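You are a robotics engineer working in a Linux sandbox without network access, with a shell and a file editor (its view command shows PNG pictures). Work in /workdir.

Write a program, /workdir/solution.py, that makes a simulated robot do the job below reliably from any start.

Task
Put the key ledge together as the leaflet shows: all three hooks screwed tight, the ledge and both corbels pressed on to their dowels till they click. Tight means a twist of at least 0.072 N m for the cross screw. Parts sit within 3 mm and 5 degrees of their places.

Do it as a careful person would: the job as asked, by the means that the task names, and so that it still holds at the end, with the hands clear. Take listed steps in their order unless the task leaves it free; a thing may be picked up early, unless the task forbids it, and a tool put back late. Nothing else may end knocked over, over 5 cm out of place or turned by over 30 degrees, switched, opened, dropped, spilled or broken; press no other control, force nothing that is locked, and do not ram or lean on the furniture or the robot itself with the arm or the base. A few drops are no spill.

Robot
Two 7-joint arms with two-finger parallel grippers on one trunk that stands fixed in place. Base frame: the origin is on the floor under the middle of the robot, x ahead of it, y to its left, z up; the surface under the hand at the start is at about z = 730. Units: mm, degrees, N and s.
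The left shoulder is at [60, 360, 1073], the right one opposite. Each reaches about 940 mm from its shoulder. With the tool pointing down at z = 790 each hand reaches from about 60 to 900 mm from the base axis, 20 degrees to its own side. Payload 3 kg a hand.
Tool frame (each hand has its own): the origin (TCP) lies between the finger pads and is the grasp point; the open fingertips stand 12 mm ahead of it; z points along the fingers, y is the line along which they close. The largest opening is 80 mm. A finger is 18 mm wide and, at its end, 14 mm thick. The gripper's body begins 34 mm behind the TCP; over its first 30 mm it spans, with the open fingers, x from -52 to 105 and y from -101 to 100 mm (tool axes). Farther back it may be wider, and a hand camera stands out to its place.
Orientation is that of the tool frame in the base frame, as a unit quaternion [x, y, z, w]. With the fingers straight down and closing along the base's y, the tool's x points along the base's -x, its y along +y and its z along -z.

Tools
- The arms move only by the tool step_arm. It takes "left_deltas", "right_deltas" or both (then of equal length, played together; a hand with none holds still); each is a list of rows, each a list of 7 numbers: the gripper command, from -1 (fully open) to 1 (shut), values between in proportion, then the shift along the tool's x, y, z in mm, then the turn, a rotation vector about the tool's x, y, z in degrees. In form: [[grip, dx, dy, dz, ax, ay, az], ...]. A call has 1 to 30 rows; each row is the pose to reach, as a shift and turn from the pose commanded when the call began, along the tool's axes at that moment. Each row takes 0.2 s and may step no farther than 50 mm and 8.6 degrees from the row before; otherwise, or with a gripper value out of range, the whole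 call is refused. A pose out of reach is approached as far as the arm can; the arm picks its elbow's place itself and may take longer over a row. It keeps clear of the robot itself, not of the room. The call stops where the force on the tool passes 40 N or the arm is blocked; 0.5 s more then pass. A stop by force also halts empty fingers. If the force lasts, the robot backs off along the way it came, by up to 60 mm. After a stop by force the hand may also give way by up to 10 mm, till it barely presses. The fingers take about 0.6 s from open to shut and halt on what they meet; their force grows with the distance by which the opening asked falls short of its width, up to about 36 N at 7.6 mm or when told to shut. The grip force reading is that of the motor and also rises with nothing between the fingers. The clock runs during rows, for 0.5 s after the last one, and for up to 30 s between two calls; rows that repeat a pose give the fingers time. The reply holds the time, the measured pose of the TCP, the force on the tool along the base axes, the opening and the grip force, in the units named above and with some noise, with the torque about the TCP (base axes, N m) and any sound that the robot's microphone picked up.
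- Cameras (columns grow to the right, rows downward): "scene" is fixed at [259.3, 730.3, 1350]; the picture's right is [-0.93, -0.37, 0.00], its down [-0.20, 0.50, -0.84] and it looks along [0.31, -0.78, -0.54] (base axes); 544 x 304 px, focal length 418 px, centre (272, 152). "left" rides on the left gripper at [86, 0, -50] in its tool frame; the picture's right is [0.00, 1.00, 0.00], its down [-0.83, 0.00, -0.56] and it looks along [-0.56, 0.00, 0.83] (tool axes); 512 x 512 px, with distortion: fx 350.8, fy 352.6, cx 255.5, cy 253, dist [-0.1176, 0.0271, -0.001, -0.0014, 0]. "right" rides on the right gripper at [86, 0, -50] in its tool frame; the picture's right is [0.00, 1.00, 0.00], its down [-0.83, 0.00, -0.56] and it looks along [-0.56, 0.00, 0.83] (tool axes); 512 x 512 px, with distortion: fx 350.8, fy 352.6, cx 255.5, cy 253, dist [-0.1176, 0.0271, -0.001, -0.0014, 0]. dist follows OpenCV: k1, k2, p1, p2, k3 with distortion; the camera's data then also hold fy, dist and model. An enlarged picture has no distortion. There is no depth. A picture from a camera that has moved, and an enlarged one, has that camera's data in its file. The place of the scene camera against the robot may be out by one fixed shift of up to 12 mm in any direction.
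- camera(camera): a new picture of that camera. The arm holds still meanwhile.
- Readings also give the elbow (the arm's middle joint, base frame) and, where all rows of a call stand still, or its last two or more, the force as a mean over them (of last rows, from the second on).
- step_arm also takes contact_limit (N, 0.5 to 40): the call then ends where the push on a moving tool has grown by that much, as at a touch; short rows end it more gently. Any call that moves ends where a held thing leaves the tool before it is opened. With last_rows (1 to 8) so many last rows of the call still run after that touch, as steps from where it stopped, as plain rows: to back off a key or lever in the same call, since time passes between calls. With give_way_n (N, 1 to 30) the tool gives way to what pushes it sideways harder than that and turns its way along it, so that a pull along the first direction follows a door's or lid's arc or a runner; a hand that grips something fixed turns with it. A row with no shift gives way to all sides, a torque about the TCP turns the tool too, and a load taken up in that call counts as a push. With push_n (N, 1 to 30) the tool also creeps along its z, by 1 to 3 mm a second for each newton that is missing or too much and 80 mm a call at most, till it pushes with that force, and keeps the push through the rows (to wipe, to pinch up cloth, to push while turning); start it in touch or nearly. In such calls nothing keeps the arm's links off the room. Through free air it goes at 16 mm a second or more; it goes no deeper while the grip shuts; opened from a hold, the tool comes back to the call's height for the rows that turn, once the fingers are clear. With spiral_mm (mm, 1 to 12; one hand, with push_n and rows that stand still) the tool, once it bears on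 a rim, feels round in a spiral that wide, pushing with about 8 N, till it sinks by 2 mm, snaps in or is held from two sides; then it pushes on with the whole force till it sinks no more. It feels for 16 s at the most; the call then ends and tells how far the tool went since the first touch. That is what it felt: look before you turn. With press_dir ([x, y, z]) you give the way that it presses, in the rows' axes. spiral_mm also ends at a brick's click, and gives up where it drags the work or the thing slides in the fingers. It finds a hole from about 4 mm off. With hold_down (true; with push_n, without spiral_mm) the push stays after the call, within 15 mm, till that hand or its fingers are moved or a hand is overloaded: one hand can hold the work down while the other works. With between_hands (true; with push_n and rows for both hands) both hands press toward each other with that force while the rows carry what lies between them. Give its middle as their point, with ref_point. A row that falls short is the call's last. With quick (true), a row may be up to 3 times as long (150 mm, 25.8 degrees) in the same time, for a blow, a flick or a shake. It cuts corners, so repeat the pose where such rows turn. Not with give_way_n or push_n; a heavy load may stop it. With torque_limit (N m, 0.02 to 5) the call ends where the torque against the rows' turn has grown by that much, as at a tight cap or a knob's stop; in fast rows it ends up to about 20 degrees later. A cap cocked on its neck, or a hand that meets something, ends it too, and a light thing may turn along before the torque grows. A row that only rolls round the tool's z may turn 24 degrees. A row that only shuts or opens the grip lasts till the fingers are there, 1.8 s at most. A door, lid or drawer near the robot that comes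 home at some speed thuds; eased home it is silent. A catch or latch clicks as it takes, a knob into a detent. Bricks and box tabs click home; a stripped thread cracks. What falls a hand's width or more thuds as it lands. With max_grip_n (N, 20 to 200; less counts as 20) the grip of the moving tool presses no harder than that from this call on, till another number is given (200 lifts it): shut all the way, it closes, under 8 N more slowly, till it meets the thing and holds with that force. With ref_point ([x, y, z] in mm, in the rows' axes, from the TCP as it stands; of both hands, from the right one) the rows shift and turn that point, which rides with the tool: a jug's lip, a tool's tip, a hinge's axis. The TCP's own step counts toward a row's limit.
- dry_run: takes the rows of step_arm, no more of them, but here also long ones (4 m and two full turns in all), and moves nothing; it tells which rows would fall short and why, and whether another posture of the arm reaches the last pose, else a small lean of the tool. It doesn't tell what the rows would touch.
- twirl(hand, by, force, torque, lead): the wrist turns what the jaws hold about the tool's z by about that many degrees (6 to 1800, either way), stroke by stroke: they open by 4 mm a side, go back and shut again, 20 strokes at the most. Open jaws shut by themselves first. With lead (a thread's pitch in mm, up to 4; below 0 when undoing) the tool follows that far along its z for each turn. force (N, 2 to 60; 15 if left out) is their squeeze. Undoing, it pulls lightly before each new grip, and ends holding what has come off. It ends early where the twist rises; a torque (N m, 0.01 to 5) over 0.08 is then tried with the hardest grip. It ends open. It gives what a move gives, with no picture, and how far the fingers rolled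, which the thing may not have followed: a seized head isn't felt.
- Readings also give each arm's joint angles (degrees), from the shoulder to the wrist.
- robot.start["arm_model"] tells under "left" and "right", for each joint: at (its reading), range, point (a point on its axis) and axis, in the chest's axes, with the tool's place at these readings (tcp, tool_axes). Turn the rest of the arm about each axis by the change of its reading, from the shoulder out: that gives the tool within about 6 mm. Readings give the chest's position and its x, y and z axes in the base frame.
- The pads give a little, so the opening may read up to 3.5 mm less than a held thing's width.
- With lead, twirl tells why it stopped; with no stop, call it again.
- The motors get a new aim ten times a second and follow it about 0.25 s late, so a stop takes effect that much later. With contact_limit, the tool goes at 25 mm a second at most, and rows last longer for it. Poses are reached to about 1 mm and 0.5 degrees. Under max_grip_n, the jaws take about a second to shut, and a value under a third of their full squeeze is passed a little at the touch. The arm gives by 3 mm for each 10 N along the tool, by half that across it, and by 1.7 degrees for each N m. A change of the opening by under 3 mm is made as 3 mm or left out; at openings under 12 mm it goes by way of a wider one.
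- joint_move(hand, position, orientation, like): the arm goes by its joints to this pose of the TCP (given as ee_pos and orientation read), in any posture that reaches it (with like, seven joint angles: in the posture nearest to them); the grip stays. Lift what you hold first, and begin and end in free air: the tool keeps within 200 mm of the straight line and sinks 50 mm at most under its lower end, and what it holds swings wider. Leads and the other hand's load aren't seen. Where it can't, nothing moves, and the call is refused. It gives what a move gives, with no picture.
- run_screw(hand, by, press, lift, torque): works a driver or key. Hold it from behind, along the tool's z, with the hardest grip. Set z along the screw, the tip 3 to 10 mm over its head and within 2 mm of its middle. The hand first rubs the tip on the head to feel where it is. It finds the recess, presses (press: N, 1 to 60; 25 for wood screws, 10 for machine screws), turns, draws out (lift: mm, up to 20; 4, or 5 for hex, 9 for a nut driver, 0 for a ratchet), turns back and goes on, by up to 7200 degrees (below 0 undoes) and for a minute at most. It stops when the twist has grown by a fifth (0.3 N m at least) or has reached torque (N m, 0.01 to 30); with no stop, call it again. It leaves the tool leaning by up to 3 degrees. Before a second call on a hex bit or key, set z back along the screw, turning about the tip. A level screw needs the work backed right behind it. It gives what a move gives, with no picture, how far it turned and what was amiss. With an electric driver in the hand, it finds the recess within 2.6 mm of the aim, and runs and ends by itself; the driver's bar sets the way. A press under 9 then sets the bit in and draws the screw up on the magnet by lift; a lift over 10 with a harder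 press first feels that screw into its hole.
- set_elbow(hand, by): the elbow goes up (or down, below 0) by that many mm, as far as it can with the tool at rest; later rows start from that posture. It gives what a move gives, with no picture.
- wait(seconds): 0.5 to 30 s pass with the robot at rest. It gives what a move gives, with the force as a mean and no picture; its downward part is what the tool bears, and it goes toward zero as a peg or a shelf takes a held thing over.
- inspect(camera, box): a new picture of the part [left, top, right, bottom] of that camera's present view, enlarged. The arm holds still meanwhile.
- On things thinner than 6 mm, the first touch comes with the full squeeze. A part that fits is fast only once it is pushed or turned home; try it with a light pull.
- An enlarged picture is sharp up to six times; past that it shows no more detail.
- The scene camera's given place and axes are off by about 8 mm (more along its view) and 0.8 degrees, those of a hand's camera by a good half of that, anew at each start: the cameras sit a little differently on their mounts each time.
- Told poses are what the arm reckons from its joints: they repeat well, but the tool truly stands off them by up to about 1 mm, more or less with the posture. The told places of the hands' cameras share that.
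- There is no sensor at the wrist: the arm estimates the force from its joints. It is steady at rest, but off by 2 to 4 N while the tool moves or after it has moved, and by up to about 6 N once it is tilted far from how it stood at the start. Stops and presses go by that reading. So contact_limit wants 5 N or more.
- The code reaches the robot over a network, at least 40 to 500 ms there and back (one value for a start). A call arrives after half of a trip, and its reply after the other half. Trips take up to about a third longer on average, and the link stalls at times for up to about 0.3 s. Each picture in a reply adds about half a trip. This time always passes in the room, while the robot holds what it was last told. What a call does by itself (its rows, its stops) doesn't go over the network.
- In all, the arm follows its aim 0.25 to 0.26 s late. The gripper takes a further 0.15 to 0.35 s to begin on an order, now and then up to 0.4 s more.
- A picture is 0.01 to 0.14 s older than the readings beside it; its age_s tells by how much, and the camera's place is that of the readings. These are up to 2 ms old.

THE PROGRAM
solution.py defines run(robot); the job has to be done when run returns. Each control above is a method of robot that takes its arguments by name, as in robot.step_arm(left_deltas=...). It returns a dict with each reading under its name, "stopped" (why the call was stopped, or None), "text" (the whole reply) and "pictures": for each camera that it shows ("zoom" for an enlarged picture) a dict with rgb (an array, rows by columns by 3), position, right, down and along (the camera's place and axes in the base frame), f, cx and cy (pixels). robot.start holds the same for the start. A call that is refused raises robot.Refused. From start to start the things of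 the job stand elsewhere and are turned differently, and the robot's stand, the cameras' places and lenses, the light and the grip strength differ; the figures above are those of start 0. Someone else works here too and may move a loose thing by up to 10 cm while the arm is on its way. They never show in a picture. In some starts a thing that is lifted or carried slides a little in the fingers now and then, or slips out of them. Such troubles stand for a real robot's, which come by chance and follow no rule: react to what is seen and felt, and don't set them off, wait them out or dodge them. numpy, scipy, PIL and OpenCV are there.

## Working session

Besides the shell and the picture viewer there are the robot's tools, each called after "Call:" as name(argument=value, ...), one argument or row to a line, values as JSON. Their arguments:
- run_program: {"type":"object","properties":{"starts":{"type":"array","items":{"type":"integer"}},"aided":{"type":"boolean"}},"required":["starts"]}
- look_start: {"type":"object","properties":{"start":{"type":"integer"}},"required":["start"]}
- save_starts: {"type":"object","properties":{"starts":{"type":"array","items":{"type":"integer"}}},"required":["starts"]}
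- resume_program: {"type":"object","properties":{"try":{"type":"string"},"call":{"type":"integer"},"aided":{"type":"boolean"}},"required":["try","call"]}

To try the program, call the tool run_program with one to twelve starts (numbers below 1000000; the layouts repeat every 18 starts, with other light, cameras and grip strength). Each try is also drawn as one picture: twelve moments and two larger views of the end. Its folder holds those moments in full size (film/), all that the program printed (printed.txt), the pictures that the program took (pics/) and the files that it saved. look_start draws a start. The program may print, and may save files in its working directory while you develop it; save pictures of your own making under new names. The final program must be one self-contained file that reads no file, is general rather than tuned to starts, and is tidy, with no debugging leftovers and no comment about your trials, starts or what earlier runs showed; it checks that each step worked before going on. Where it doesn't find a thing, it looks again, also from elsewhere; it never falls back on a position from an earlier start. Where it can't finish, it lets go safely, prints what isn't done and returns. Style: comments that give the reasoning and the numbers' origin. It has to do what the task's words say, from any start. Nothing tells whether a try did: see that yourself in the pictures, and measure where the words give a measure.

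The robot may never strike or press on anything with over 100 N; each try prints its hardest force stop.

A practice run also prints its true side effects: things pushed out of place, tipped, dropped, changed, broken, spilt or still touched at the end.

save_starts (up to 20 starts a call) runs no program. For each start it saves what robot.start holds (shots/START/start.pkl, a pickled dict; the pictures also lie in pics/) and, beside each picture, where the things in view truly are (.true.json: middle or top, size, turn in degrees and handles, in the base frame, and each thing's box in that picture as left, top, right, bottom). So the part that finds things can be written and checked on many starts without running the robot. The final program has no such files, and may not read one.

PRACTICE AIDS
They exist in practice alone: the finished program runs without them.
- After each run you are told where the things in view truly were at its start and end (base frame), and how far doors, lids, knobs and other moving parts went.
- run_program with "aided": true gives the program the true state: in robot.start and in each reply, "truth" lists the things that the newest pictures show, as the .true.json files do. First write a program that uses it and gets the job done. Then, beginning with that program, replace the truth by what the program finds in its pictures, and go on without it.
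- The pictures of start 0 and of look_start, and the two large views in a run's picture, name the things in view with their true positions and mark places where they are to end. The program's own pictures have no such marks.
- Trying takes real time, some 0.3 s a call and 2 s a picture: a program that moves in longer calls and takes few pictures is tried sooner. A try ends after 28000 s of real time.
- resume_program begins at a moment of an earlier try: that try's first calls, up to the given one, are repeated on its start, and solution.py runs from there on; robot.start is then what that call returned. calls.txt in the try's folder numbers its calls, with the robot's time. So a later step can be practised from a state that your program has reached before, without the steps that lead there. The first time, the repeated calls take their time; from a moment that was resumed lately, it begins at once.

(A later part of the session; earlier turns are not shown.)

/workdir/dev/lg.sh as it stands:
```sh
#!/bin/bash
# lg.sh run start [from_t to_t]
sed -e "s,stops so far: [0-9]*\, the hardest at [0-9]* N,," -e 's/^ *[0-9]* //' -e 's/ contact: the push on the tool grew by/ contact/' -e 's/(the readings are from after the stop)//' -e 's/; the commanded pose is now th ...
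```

View /tmp/a.png

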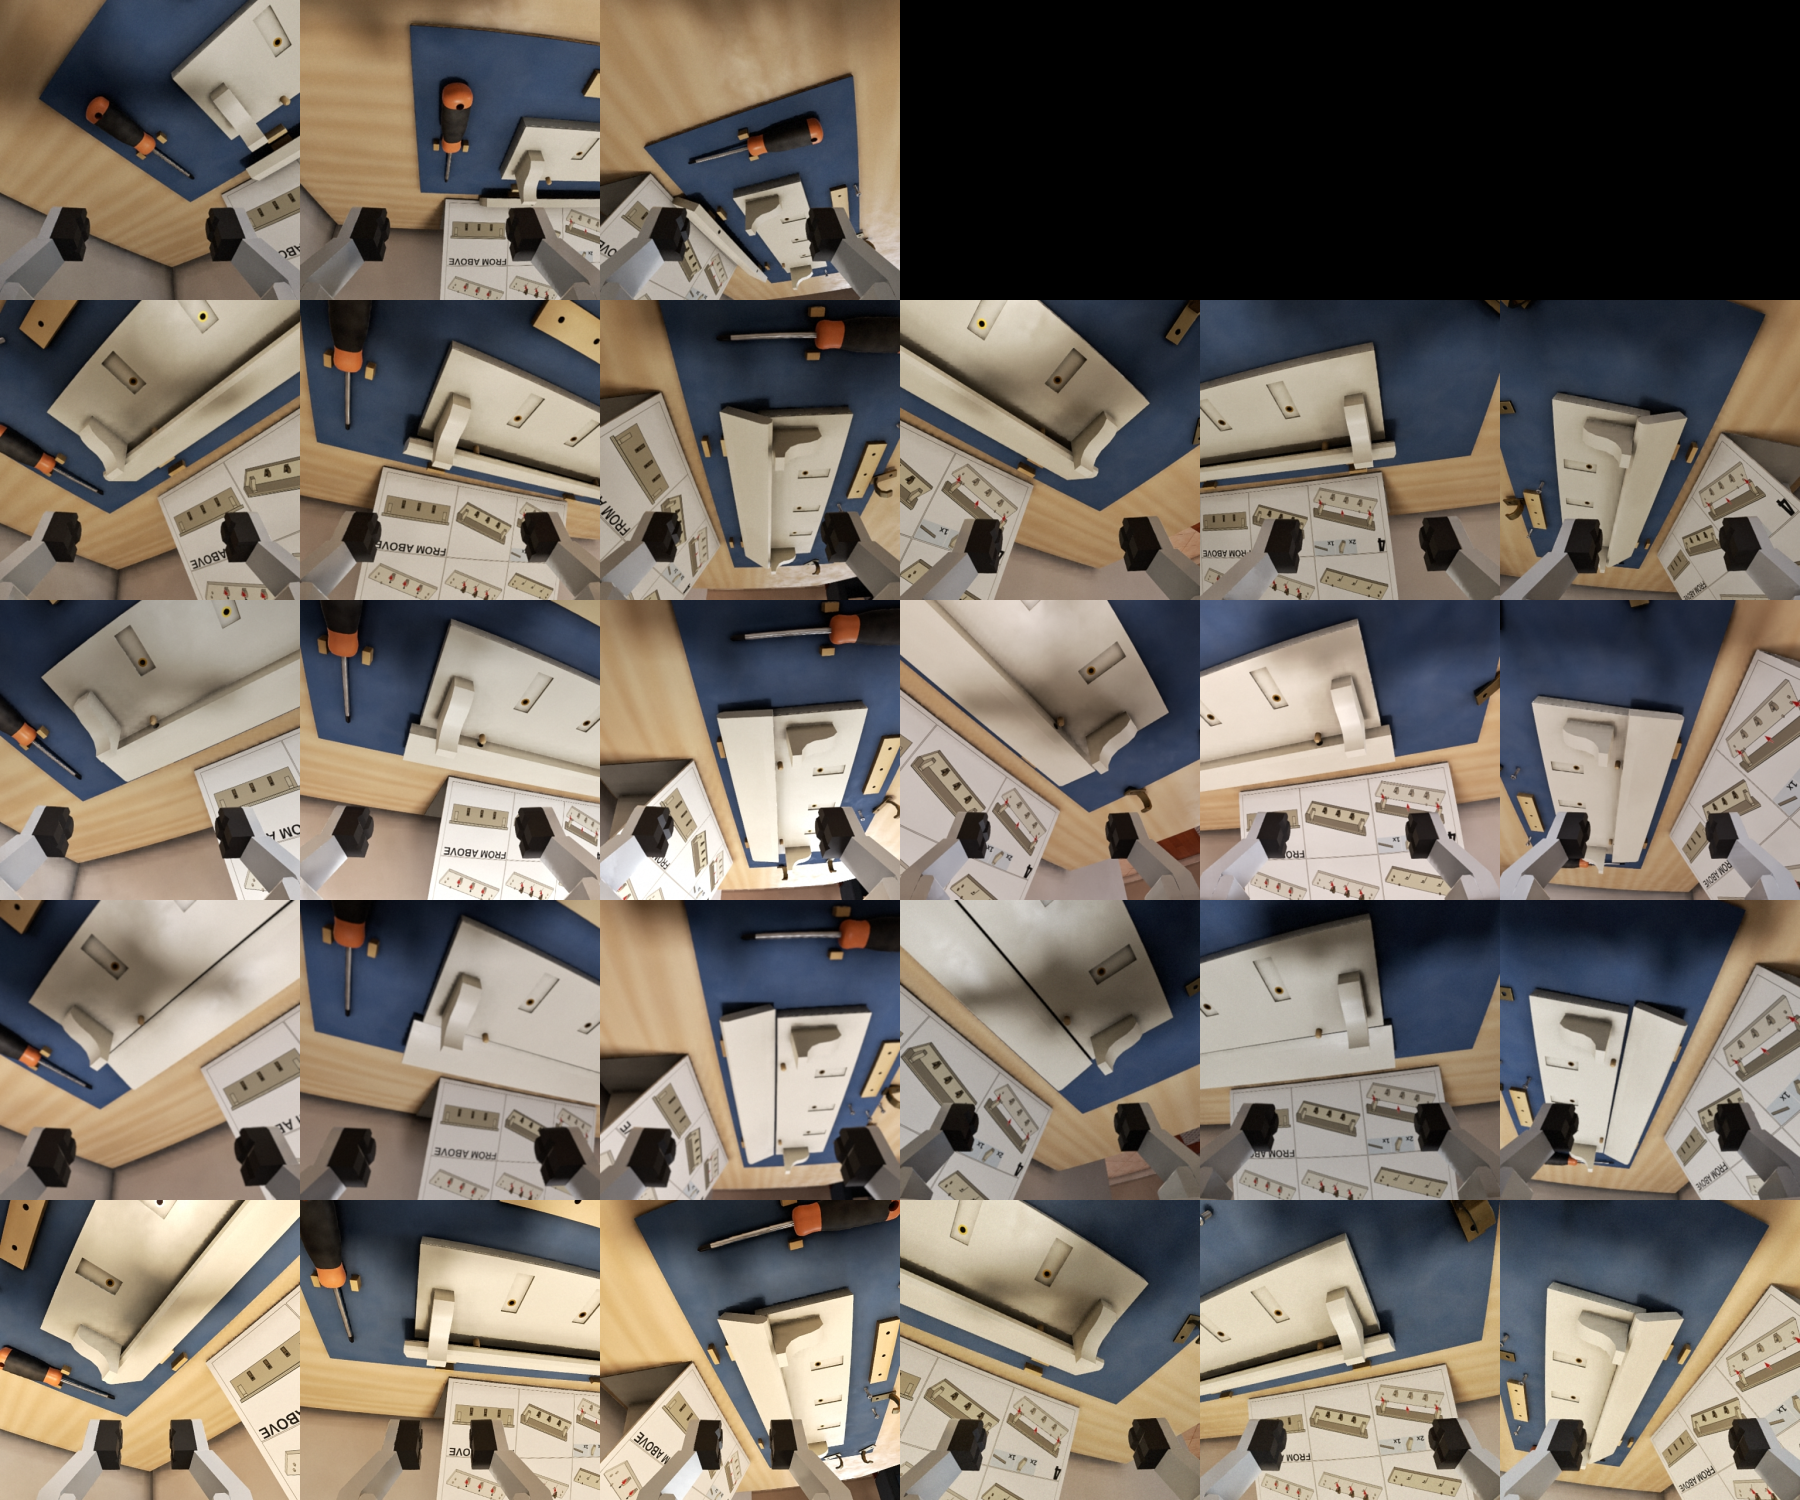

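```bash
cd /workdir; f(){ W=${W:-200} dev/lg.sh 027 $1 $2 $3 | grep -v -E "review|board \[|elbow|   now|TRUE|stopped in row .* changed by" ; }; echo == 15; f 15 150 760 | grep -E "leg|TROUBLE|found|gripped|put|sight" | head -70
```

```text
== 15
t150 sight hook [-0.58 0.87 -0.11] [0.11 0.24 -0.55] 0.94 #1
t158 gripped left 13.80 14 [0.32 0.42 1.29] lean 25.78 [-0.5 -0.5 2.2]
t162 TROUBLE the left hand has lost its load 
t176 found hook [737.89 436.51 738.2] [-0.01 1. -0.06]
t176 leg left True 6 14 0.15 11.59 [-19. 0. 26.]
t183 sight hook [0.78 0.81 -0.42] [0.06 -0.01 -0.48] 0.99 #2
t194 gripped left 13.80 14 [0.5 -0.25 -0.85] lean 0.00 [-0.3 -0.1 0.7]
t224 leg left False 6 48 3.46 3.43 [-0. 7. 2.]
t235 sight hook [-1.22 -1.23 -0.31] [-0.71 -0.69 0.04] 0.99 #6
t244 gripped left 47.40 48 [0.35 -0.25 0.22] lean 3.43 [0.9 0.2 -0.1]
t259 put hook [-0.11 -0.29 -3.35] [-1.2 -0.4 1.9]
t263 leg right False 6 48 3.43 3.43 [-0. 7. 2.]
t278 sight hook [0.15 3.26 -0.96] [-0.47 0.31 -0.17] 0.98 #8
t285 gripped right 47.40 48 [0.4 -0.5 -0.32] lean 3.43 [0.6 1.3 -0.5]
t298 put hook [0.36 -0.19 -3.03] [0.9 2.5 -1.4]
t301 leg right False 6 48 3.43 3.43 [-0. 7. 2.]
t310 sight hook [0.05 -0.21 -0.94] [-0.63 0.02 -0.06] 0.98 #10
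t317 gripped right 47.40 48 [-0.02 0.27 -0.59] lean 3.43 [-0.1 1.6 -0.2]
t328 put hook [0.07 0.26 -2.45] [0.9 1.6 -0.7]
t332 leg right False 6 48 3.43 3.43 [-0. 7. 2.]
t341 sight hook [0.07 0.25 -0.79] [-0.31 -0.23 -0.24] 0.96 #12
t348 gripped right 47.40 48 [-0.41 -0.16 0.02] lean 3.43 [1.1 3.1 -0.1]
t351 TROUBLE the right hand has lost its load 
t367 found hook [460.39 30.29 738.13] [-0.01 1. -0.06]
t367 leg right True 6 14 12.68 11.75 [-16. 0. 20.5]
t374 sight hook [1.05 1.34 -0.65] [0.44 0.51 1.1] 0.99 #13
t382 gripped right 13.80 14 [0.49 0.76 0.21] lean 12.17 [1. 1.9 -0.5]
t410 leg right False 6 48 3.32 3.43 [-0. 7. 2.]
t420 sight hook [-0.03 1.47 -1.16] [-0.39 -0.4 0.12] 0.97 #17
t427 gripped right 47.40 48 [0.18 -0.19 -0.39] lean 3.43 [1. 0.6 -0.1]
t439 put hook [0.07 -0.14 -3.48] [0.8 1.4 -0.4]
t442 leg right False 6 48 3.43 3.43 [-0. 7. 2.]
t451 sight hook [0.06 -0.53 -1.2] [-0.68 0.16 0.36] 0.99 #19
t458 gripped right 47.40 48 [-0.2 0.13 -0.35] lean 3.43 [1.4 2.4 -1.2]
t471 put hook [0.09 0.03 -2.88] [0.6 2.8 1.8]
t474 leg right False 6 48 3.43 3.43 [-0. 7. 2.]
t482 sight hook [-0.25 -0.25 -0.58] [-0.45 0.38 0.28] 0.96 #21
t491 gripped right 47.40 48 [0.63 -0.1 -0.34] lean 3.43 [1. 2.6 1.3]
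t503 put hook [0.19 -0.36 -2.81] [1.3 2.1 1.1]
t507 leg right False 6 48 3.43 3.43 [-0. 7. 2.]
t517 sight hook [-0.06 -0.18 -0.69] [-0.25 -0.02 -0.06] 0.98 #23
t525 gripped right 47.40 48 [0.07 0.28 -0.4] lean 3.43 [1.2 1.5 -0.1]
t537 put hook [-0.72 0.13 -3.39] [1. 0.8 0.9]
t540 leg right False 6 48 3.43 3.43 [-0. 7. 2.]
t551 sight hook [-0.5 -0.19 -0.87] [-0.65 0.22 0.23] 0.96 #25
t558 gripped right 47.40 48 [0.15 -0.15 -0.03] lean 3.43 [2. 2.3 0.5]
t560 TROUBLE the right hand has lost its load 
t576 found hook [413.11 -72.35 738.24] [-0.02 1. -0.04]
t576 leg right False 6 48 2.63 3.43 [-0. 7. 2.]
t591 sight hook [0.25 1.01 -0.24] [-1.25 -0.25 0.63] 0.97 #26
t598 gripped right 47.40 48 [-0.32 -0.77 -0.14] lean 3.43 [0.7 1.5 0.6]
t611 put hook [-0.22 -0.12 -3.28] [0.4 1.7 -0.4]
t614 leg right False 6 48 3.43 3.43 [-0. 7. 2.]
t624 sight hook [0.05 -0.29 -1.11] [-0.69 0.27 0.04] 0.97 #28
t632 gripped right 47.40 48 [0.52 -0.22 0.15] lean 3.43 [0.1 2.4 0.5]
t645 put hook [0.17 0.28 -3.19] [1.5 0.7 1.8]
t648 leg right False 6 48 3.43 3.43 [-0. 7. 2.]
t659 sight hook [-0.03 -0.41 -0.8] [-0.58 0.24 0.11] 0.97 #30
t667 gripped right 47.40 48 [0.14 0.12 0.31] lean 3.43 [2. 2. -0.2]
t679 put hook [-0.3 0.15 -2.67] [1. 1.5 0.2]
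t682 leg right False 6 48 3.43 3.43 [-0. 7. 2.]
t693 sight hook [0.13 -0.08 -0.88] [-1.01 0.13 -0.41] 0.96 #32
t700 gripped right 47.40 48 [-0.19 -0.32 -0.17] lean 3.43 [1.3 1.9 -0.2]
t712 put hook [-0.06 -0.37 -3.05] [0.3 2.3 -0.6]
t715 leg right False 6 48 3.43 3.43 [-0. 7. 2.]
t726 sight hook [0.23 0.01 -0.63] [-0.38 -0.26 -0.14] 0.97 #34
t733 gripped right 47.40 48 [0.06 -0.38 0.14] lean 3.43 [0.4 1.6 0.5]
t746 put hook [-0.19 -0.08 -3.64] [0.2 2.3 1.]
t749 leg right False 6 48 3.43 3.43 [-0. 7. 2.]
t759 sight hook [-0.19 -1.07 -1.09] [-0.68 0.11 0.28] 0.99 #36
```

```bash
cd /workdir; for s in 6 8 10 11 14; do echo "== $s"; W=190 dev/lg.sh 027 $s | sed -n '/LAB dropped/,$p' | grep -E "^t[0-9]+ (LAB|TROUBLE|leg|found|put)" | grep -v "TROUBLE lab" | head -24; done
```

```text
== 6
t326 LAB dropped screw -72 60 
t358 found screw [572.16 -74.24 750.38] [-0. -0. 1.]
t358 leg right True 6 9 0.17 0.10 [-0. 0. 27.4]
t380 LAB dropped screw -85 -70 
t411 found screw [558.89 -203.93 750.63] [-0. 0. 1.]
t411 leg right True 6 9 0.35 0.11 [-0. 0. 27.4]
t434 LAB dropped screw -30 45 
t461 found screw [613.89 -88.44 769.52] [0.01 0.01 1.]
t461 leg right True 6 9 0.17 0.18 [-6. 0. 28.4]
t518 leg right True 6 9 0.47 0.13 [-0. 0. 27.4]
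t561 leg right True 6 9 0.18 0.17 [-0. 0. 27.4]
t609 LAB forced rough 90 
t609 leg right False 6 31 1.68 1.57 [-1.99 0. -38.17]
t640 put screwdriver [0.11 0.11 -0.77] [1. 0.7 -0.2]
t644 leg left True 6 31 6.58 35.00 [1.97 0. -38.35]
t675 LAB dropped screwdriver -40 0 
t796 TROUBLE the screwdriver isn't in sight 
t932 TROUBLE the screwdriver isn't in sight 
t1111 TROUBLE the screwdriver isn't in sight 
t1267 TROUBLE the screwdriver isn't in sight 
== 8
t166 LAB dropped hook -75 40 
t182 found hook [545.18 -17.21 746.27] [0.01 -1. -0.04]
t210 found screw [540.78 -10.49 742.89] [-0.99 -0. 0.15]
t210 leg left False 2.50 8.27 0.00 1.63 [-18.72 -7.29 17.95]
t246 put hook [0.25 0.13 -0.88] [-0.7 -1.8 1.6]
t267 leg right False 6 48 3.43 3.43 [0. -7. 2.]
t300 put hook [0.24 -0.01 -2.98] [0. 0. 1.3]
t304 leg right False 6 41 60.06 30.02 [-4.21 -12.7 20.3]
t339 put hook [0.5 0.25 -1.78] [-2.7 -1.4 0.8]
t342 leg right True 6 14 51.15 35.26 [-7.86 0. 40.13]
t391 leg right True 6 14 10.07 10.66 [-15.13 0. 20.42]
t433 leg right True 6 14 0.73 11.67 [-13. 0. 36.]
t480 leg right False 6 9 26.20 55.00 [10.81 0. 19.65]
t514 put screw [0.23 0.54 0.38] [1.7 -2.5 0.5]
t517 leg right True 6 9 0.00 0.05 [-0. 0. 27.4]
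t542 LAB dropped screw -70 -60 
t570 found screw [574.6 -92.42 751.45] [-0.02 0.01 1.]
t570 leg left True 6 9 1.29 0.05 [-6. 0. 28.4]
t598 LAB dropped screw -95 -100 
t632 found screw [558.33 -144.22 741.9] [-1. -0.01 0.08]
t632 leg right True 6 9 2.50 0.08 [-0. 0. 27.4]
t656 LAB dropped screw -165 30 
t692 found screw [478.71 -3.21 742.09] [-0.04 0.01 1.]
t692 leg right True 6 9 2.09 0.10 [-0. 0. 27.4]
== 10
t327 LAB dropped screw -68 100 
t356 found screw [577.4 -32.2 751.05] [-0. 0. 1.]
t356 leg right True 6 9 0.03 0.21 [-0. 0. 27.4]
t379 LAB dropped screw -10 -50 
t410 found screw [635.21 -183.12 770.21] [0.01 0. 1.]
t410 leg right True 6 9 0.37 0.16 [-0. 0. 27.4]
t432 LAB dropped screw -100 -50 
t462 found screw [544.66 -183.09 751.16] [-0. 0. 1.]
t462 leg right True 6 9 4.72 4.78 [-6.76 0. 27.84]
t514 LAB forced rough 75 
t514 leg left False 6 9 27.35 55.00 [10.81 0. 19.65]
t553 put screw [-0.2 -0.13 1.22] [1.7 0.4 1.4]
t556 leg right True 6 9 0.00 0.15 [-0. 0. 27.4]
t611 leg right True 6 9 0.16 0.25 [-0. 0. 27.4]
t649 leg right False 6 31 1.62 1.57 [-1.99 0. -38.17]
t679 put screwdriver [1.06 -0.3 -0.52] [0.2 -1.5 0.6]
t682 leg left True 6 31 6.78 35.00 [1.97 0. -38.35]
t713 TROUBLE the left hand has lost its load 
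t749 found screwdriver [410.78 -82.11 744.33] [-1. -0. -0.03]
t749 leg right True 6 31 3.33 1.62 [-1.99 0. -38.17]
t778 put screwdriver [-0.04 -0.01 0.] [-0.2 1.5 0.3]
== 11
t195 LAB dropped hook -30 50 
t216 found hook [664.78 -33.92 777.86] [0. 0. 1.]
t216 leg left True 6 14 0.47 11.56 [-16. 0. 20.5]
t251 LAB dropped hook -100 -60 
t290 found hook [600.43 -142.2 766.41] [0.32 -0. 0.95]
t290 leg right True 6 14 10.37 10.68 [-15.13 0. 20.42]
t339 leg left True 6 14 9.90 10.62 [-15.13 0. 20.42]
t410 leg right True 6 14 8.70 10.65 [-12.65 0. 35.97]
t482 leg right True 6 9 0.53 0.15 [-0. 0. 27.4]
t509 LAB dropped screw -66 0 
t542 found screw [628.78 -83.08 751.06] [-0.01 0.01 1.]
t542 leg right True 6 9 0.49 0.04 [-6. 0. 28.4]
t568 LAB dropped screw -150 -90 
t600 found screw [545.24 -173.01 750.86] [-0. -0. 1.]
t600 leg right True 6 9 0.15 0.08 [-0. 0. 27.4]
t658 leg right True 6 9 0.17 0.08 [-0. 0. 27.4]
t708 leg right True 6 9 0.37 0.18 [-0. 0. 27.4]
== 14
t476 LAB dropped screw -75 0 
t506 found screw [608.32 19.45 742.41] [-0.99 -0.01 0.11]
t506 TROUBLE no grasp is free for the screw 
t537 found screw [607.93 18.79 742.7] [-0.99 -0.01 0.16]
t537 leg right True 6 9 0.16 0.25 [-0. 0. 27.4]
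t564 LAB dropped screw -75 120 
t596 found screw [626.05 149.51 743.23] [-0.95 -0.24 0.2]
t596 leg left False 2.50 21.67 0.00 0.00 [-10.55 2.12 10.98]
t624 put screw [-0.12 0.32 -1.08] [-0.3 -2.6 1.1]
t658 found screw [555.46 -22.09 748.05] [-0.88 0.06 0.46]
t658 leg right False 6 9 32.38 30.00 [-9.7 0. 24.19]
t690 put screw [0.48 0.26 0.86] [0.1 0.1 1.6]
t692 leg left True 6 9 0.00 0.20 [-0. 0. 27.4]
t720 LAB dropped screw -140 -40 
t752 found screw [554.72 -22.81 750.64] [0. -0. 1.]
t752 LAB forced rough 60 
t752 TROUBLE no grasp is free for the screw 
t788 found screw [608.4 19.33 742.36] [-0.99 -0.01 0.12]
t788 leg right True 6 9 0.19 0.19 [-0. 0. 27.4]
t834 leg left True 6 9 0.40 0.21 [-0. 0. 27.4]
t913 leg left False 6 9 18.28 18.38 [-10.69 0. 17.77]
t941 put screw [-0.2 0.32 -0.2] [-1.8 -2.4 1.9]
t944 leg left False 6 9 48.29 35.00 [-10.08 0. 23.33]
t971 put screw [-0.18 0.37 1.56] [0.9 -2.5 1.9]
```

```bash
cd /workdir; ls; ls src dev runs | head -120; wc -l src/*.py
```

```text
benches
dev
pics
runs
shots
solution.py
src
start0
dev:
a1.py
a10.py
a11.py
a2.py
a3.py
a4.py
a5.py
a6.py
a7.py
a8.py
a9.py
base.py
bn.py
dist.py
dv.py
e1.py
e2.py
e3.py
e4.py
e5.py
e6.py
e7.py
e8.py
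ecommon.py
ed.py
f1.py
f2.py
f3.py
f4.py
fake.py
fk.sh
fl.py
ik.py
j1.py
k1.py
k2.py
k3.py
k4.py
k5.py
k6.py
k7.py
k8.py
l2.py
lg.sh
lst.py
m.png
m2.png
m3.png
mL.png
mR.png
mc.py
mk.sh
mon.sh
mon.txt
mont.py
mount005_start0L.npy
mount005_start0R.npy
mount005_start4L.npy
mount005_start4R.npy
mountL.npy
mountR.npy
o1.txt
o2.txt
old_geom.py
p1.py
p2.py
rb.py
rec.py
rs.py
rv.py
t1.py
t2.py
t3.py
t4.py
t5.py
t7.py
tj.py
tp.py
vis0.py
w1.py
x1.py
x2.py
x3.py
x4.py

runs:
002_start1
003_start0
004_start0
005_start0
005_start4
006_start0
007_start0
008_start13
008_start14
009_start0
010_start0
011_start0
012_start0
013_start0
014_start0
015_start0
016_start0
017_start0
018_start7
019_start0
022_start0
022_start10
022_start12
022_start14
022_start15
022_start17
022_start2
022_start3
022_start5
022_start6
022_start8
022_start9
023_start0
   228 src/a_geom.py
   196 src/b_models.py
   148 src/c_view.py
   319 src/d_hand.py
   113 src/e_bench.py
   249 src/f_find.py
   141 src/g_plan.py
   245 src/h_work.py
   171 src/i_carry.py
   452 src/j_job.py
  2262 total
```

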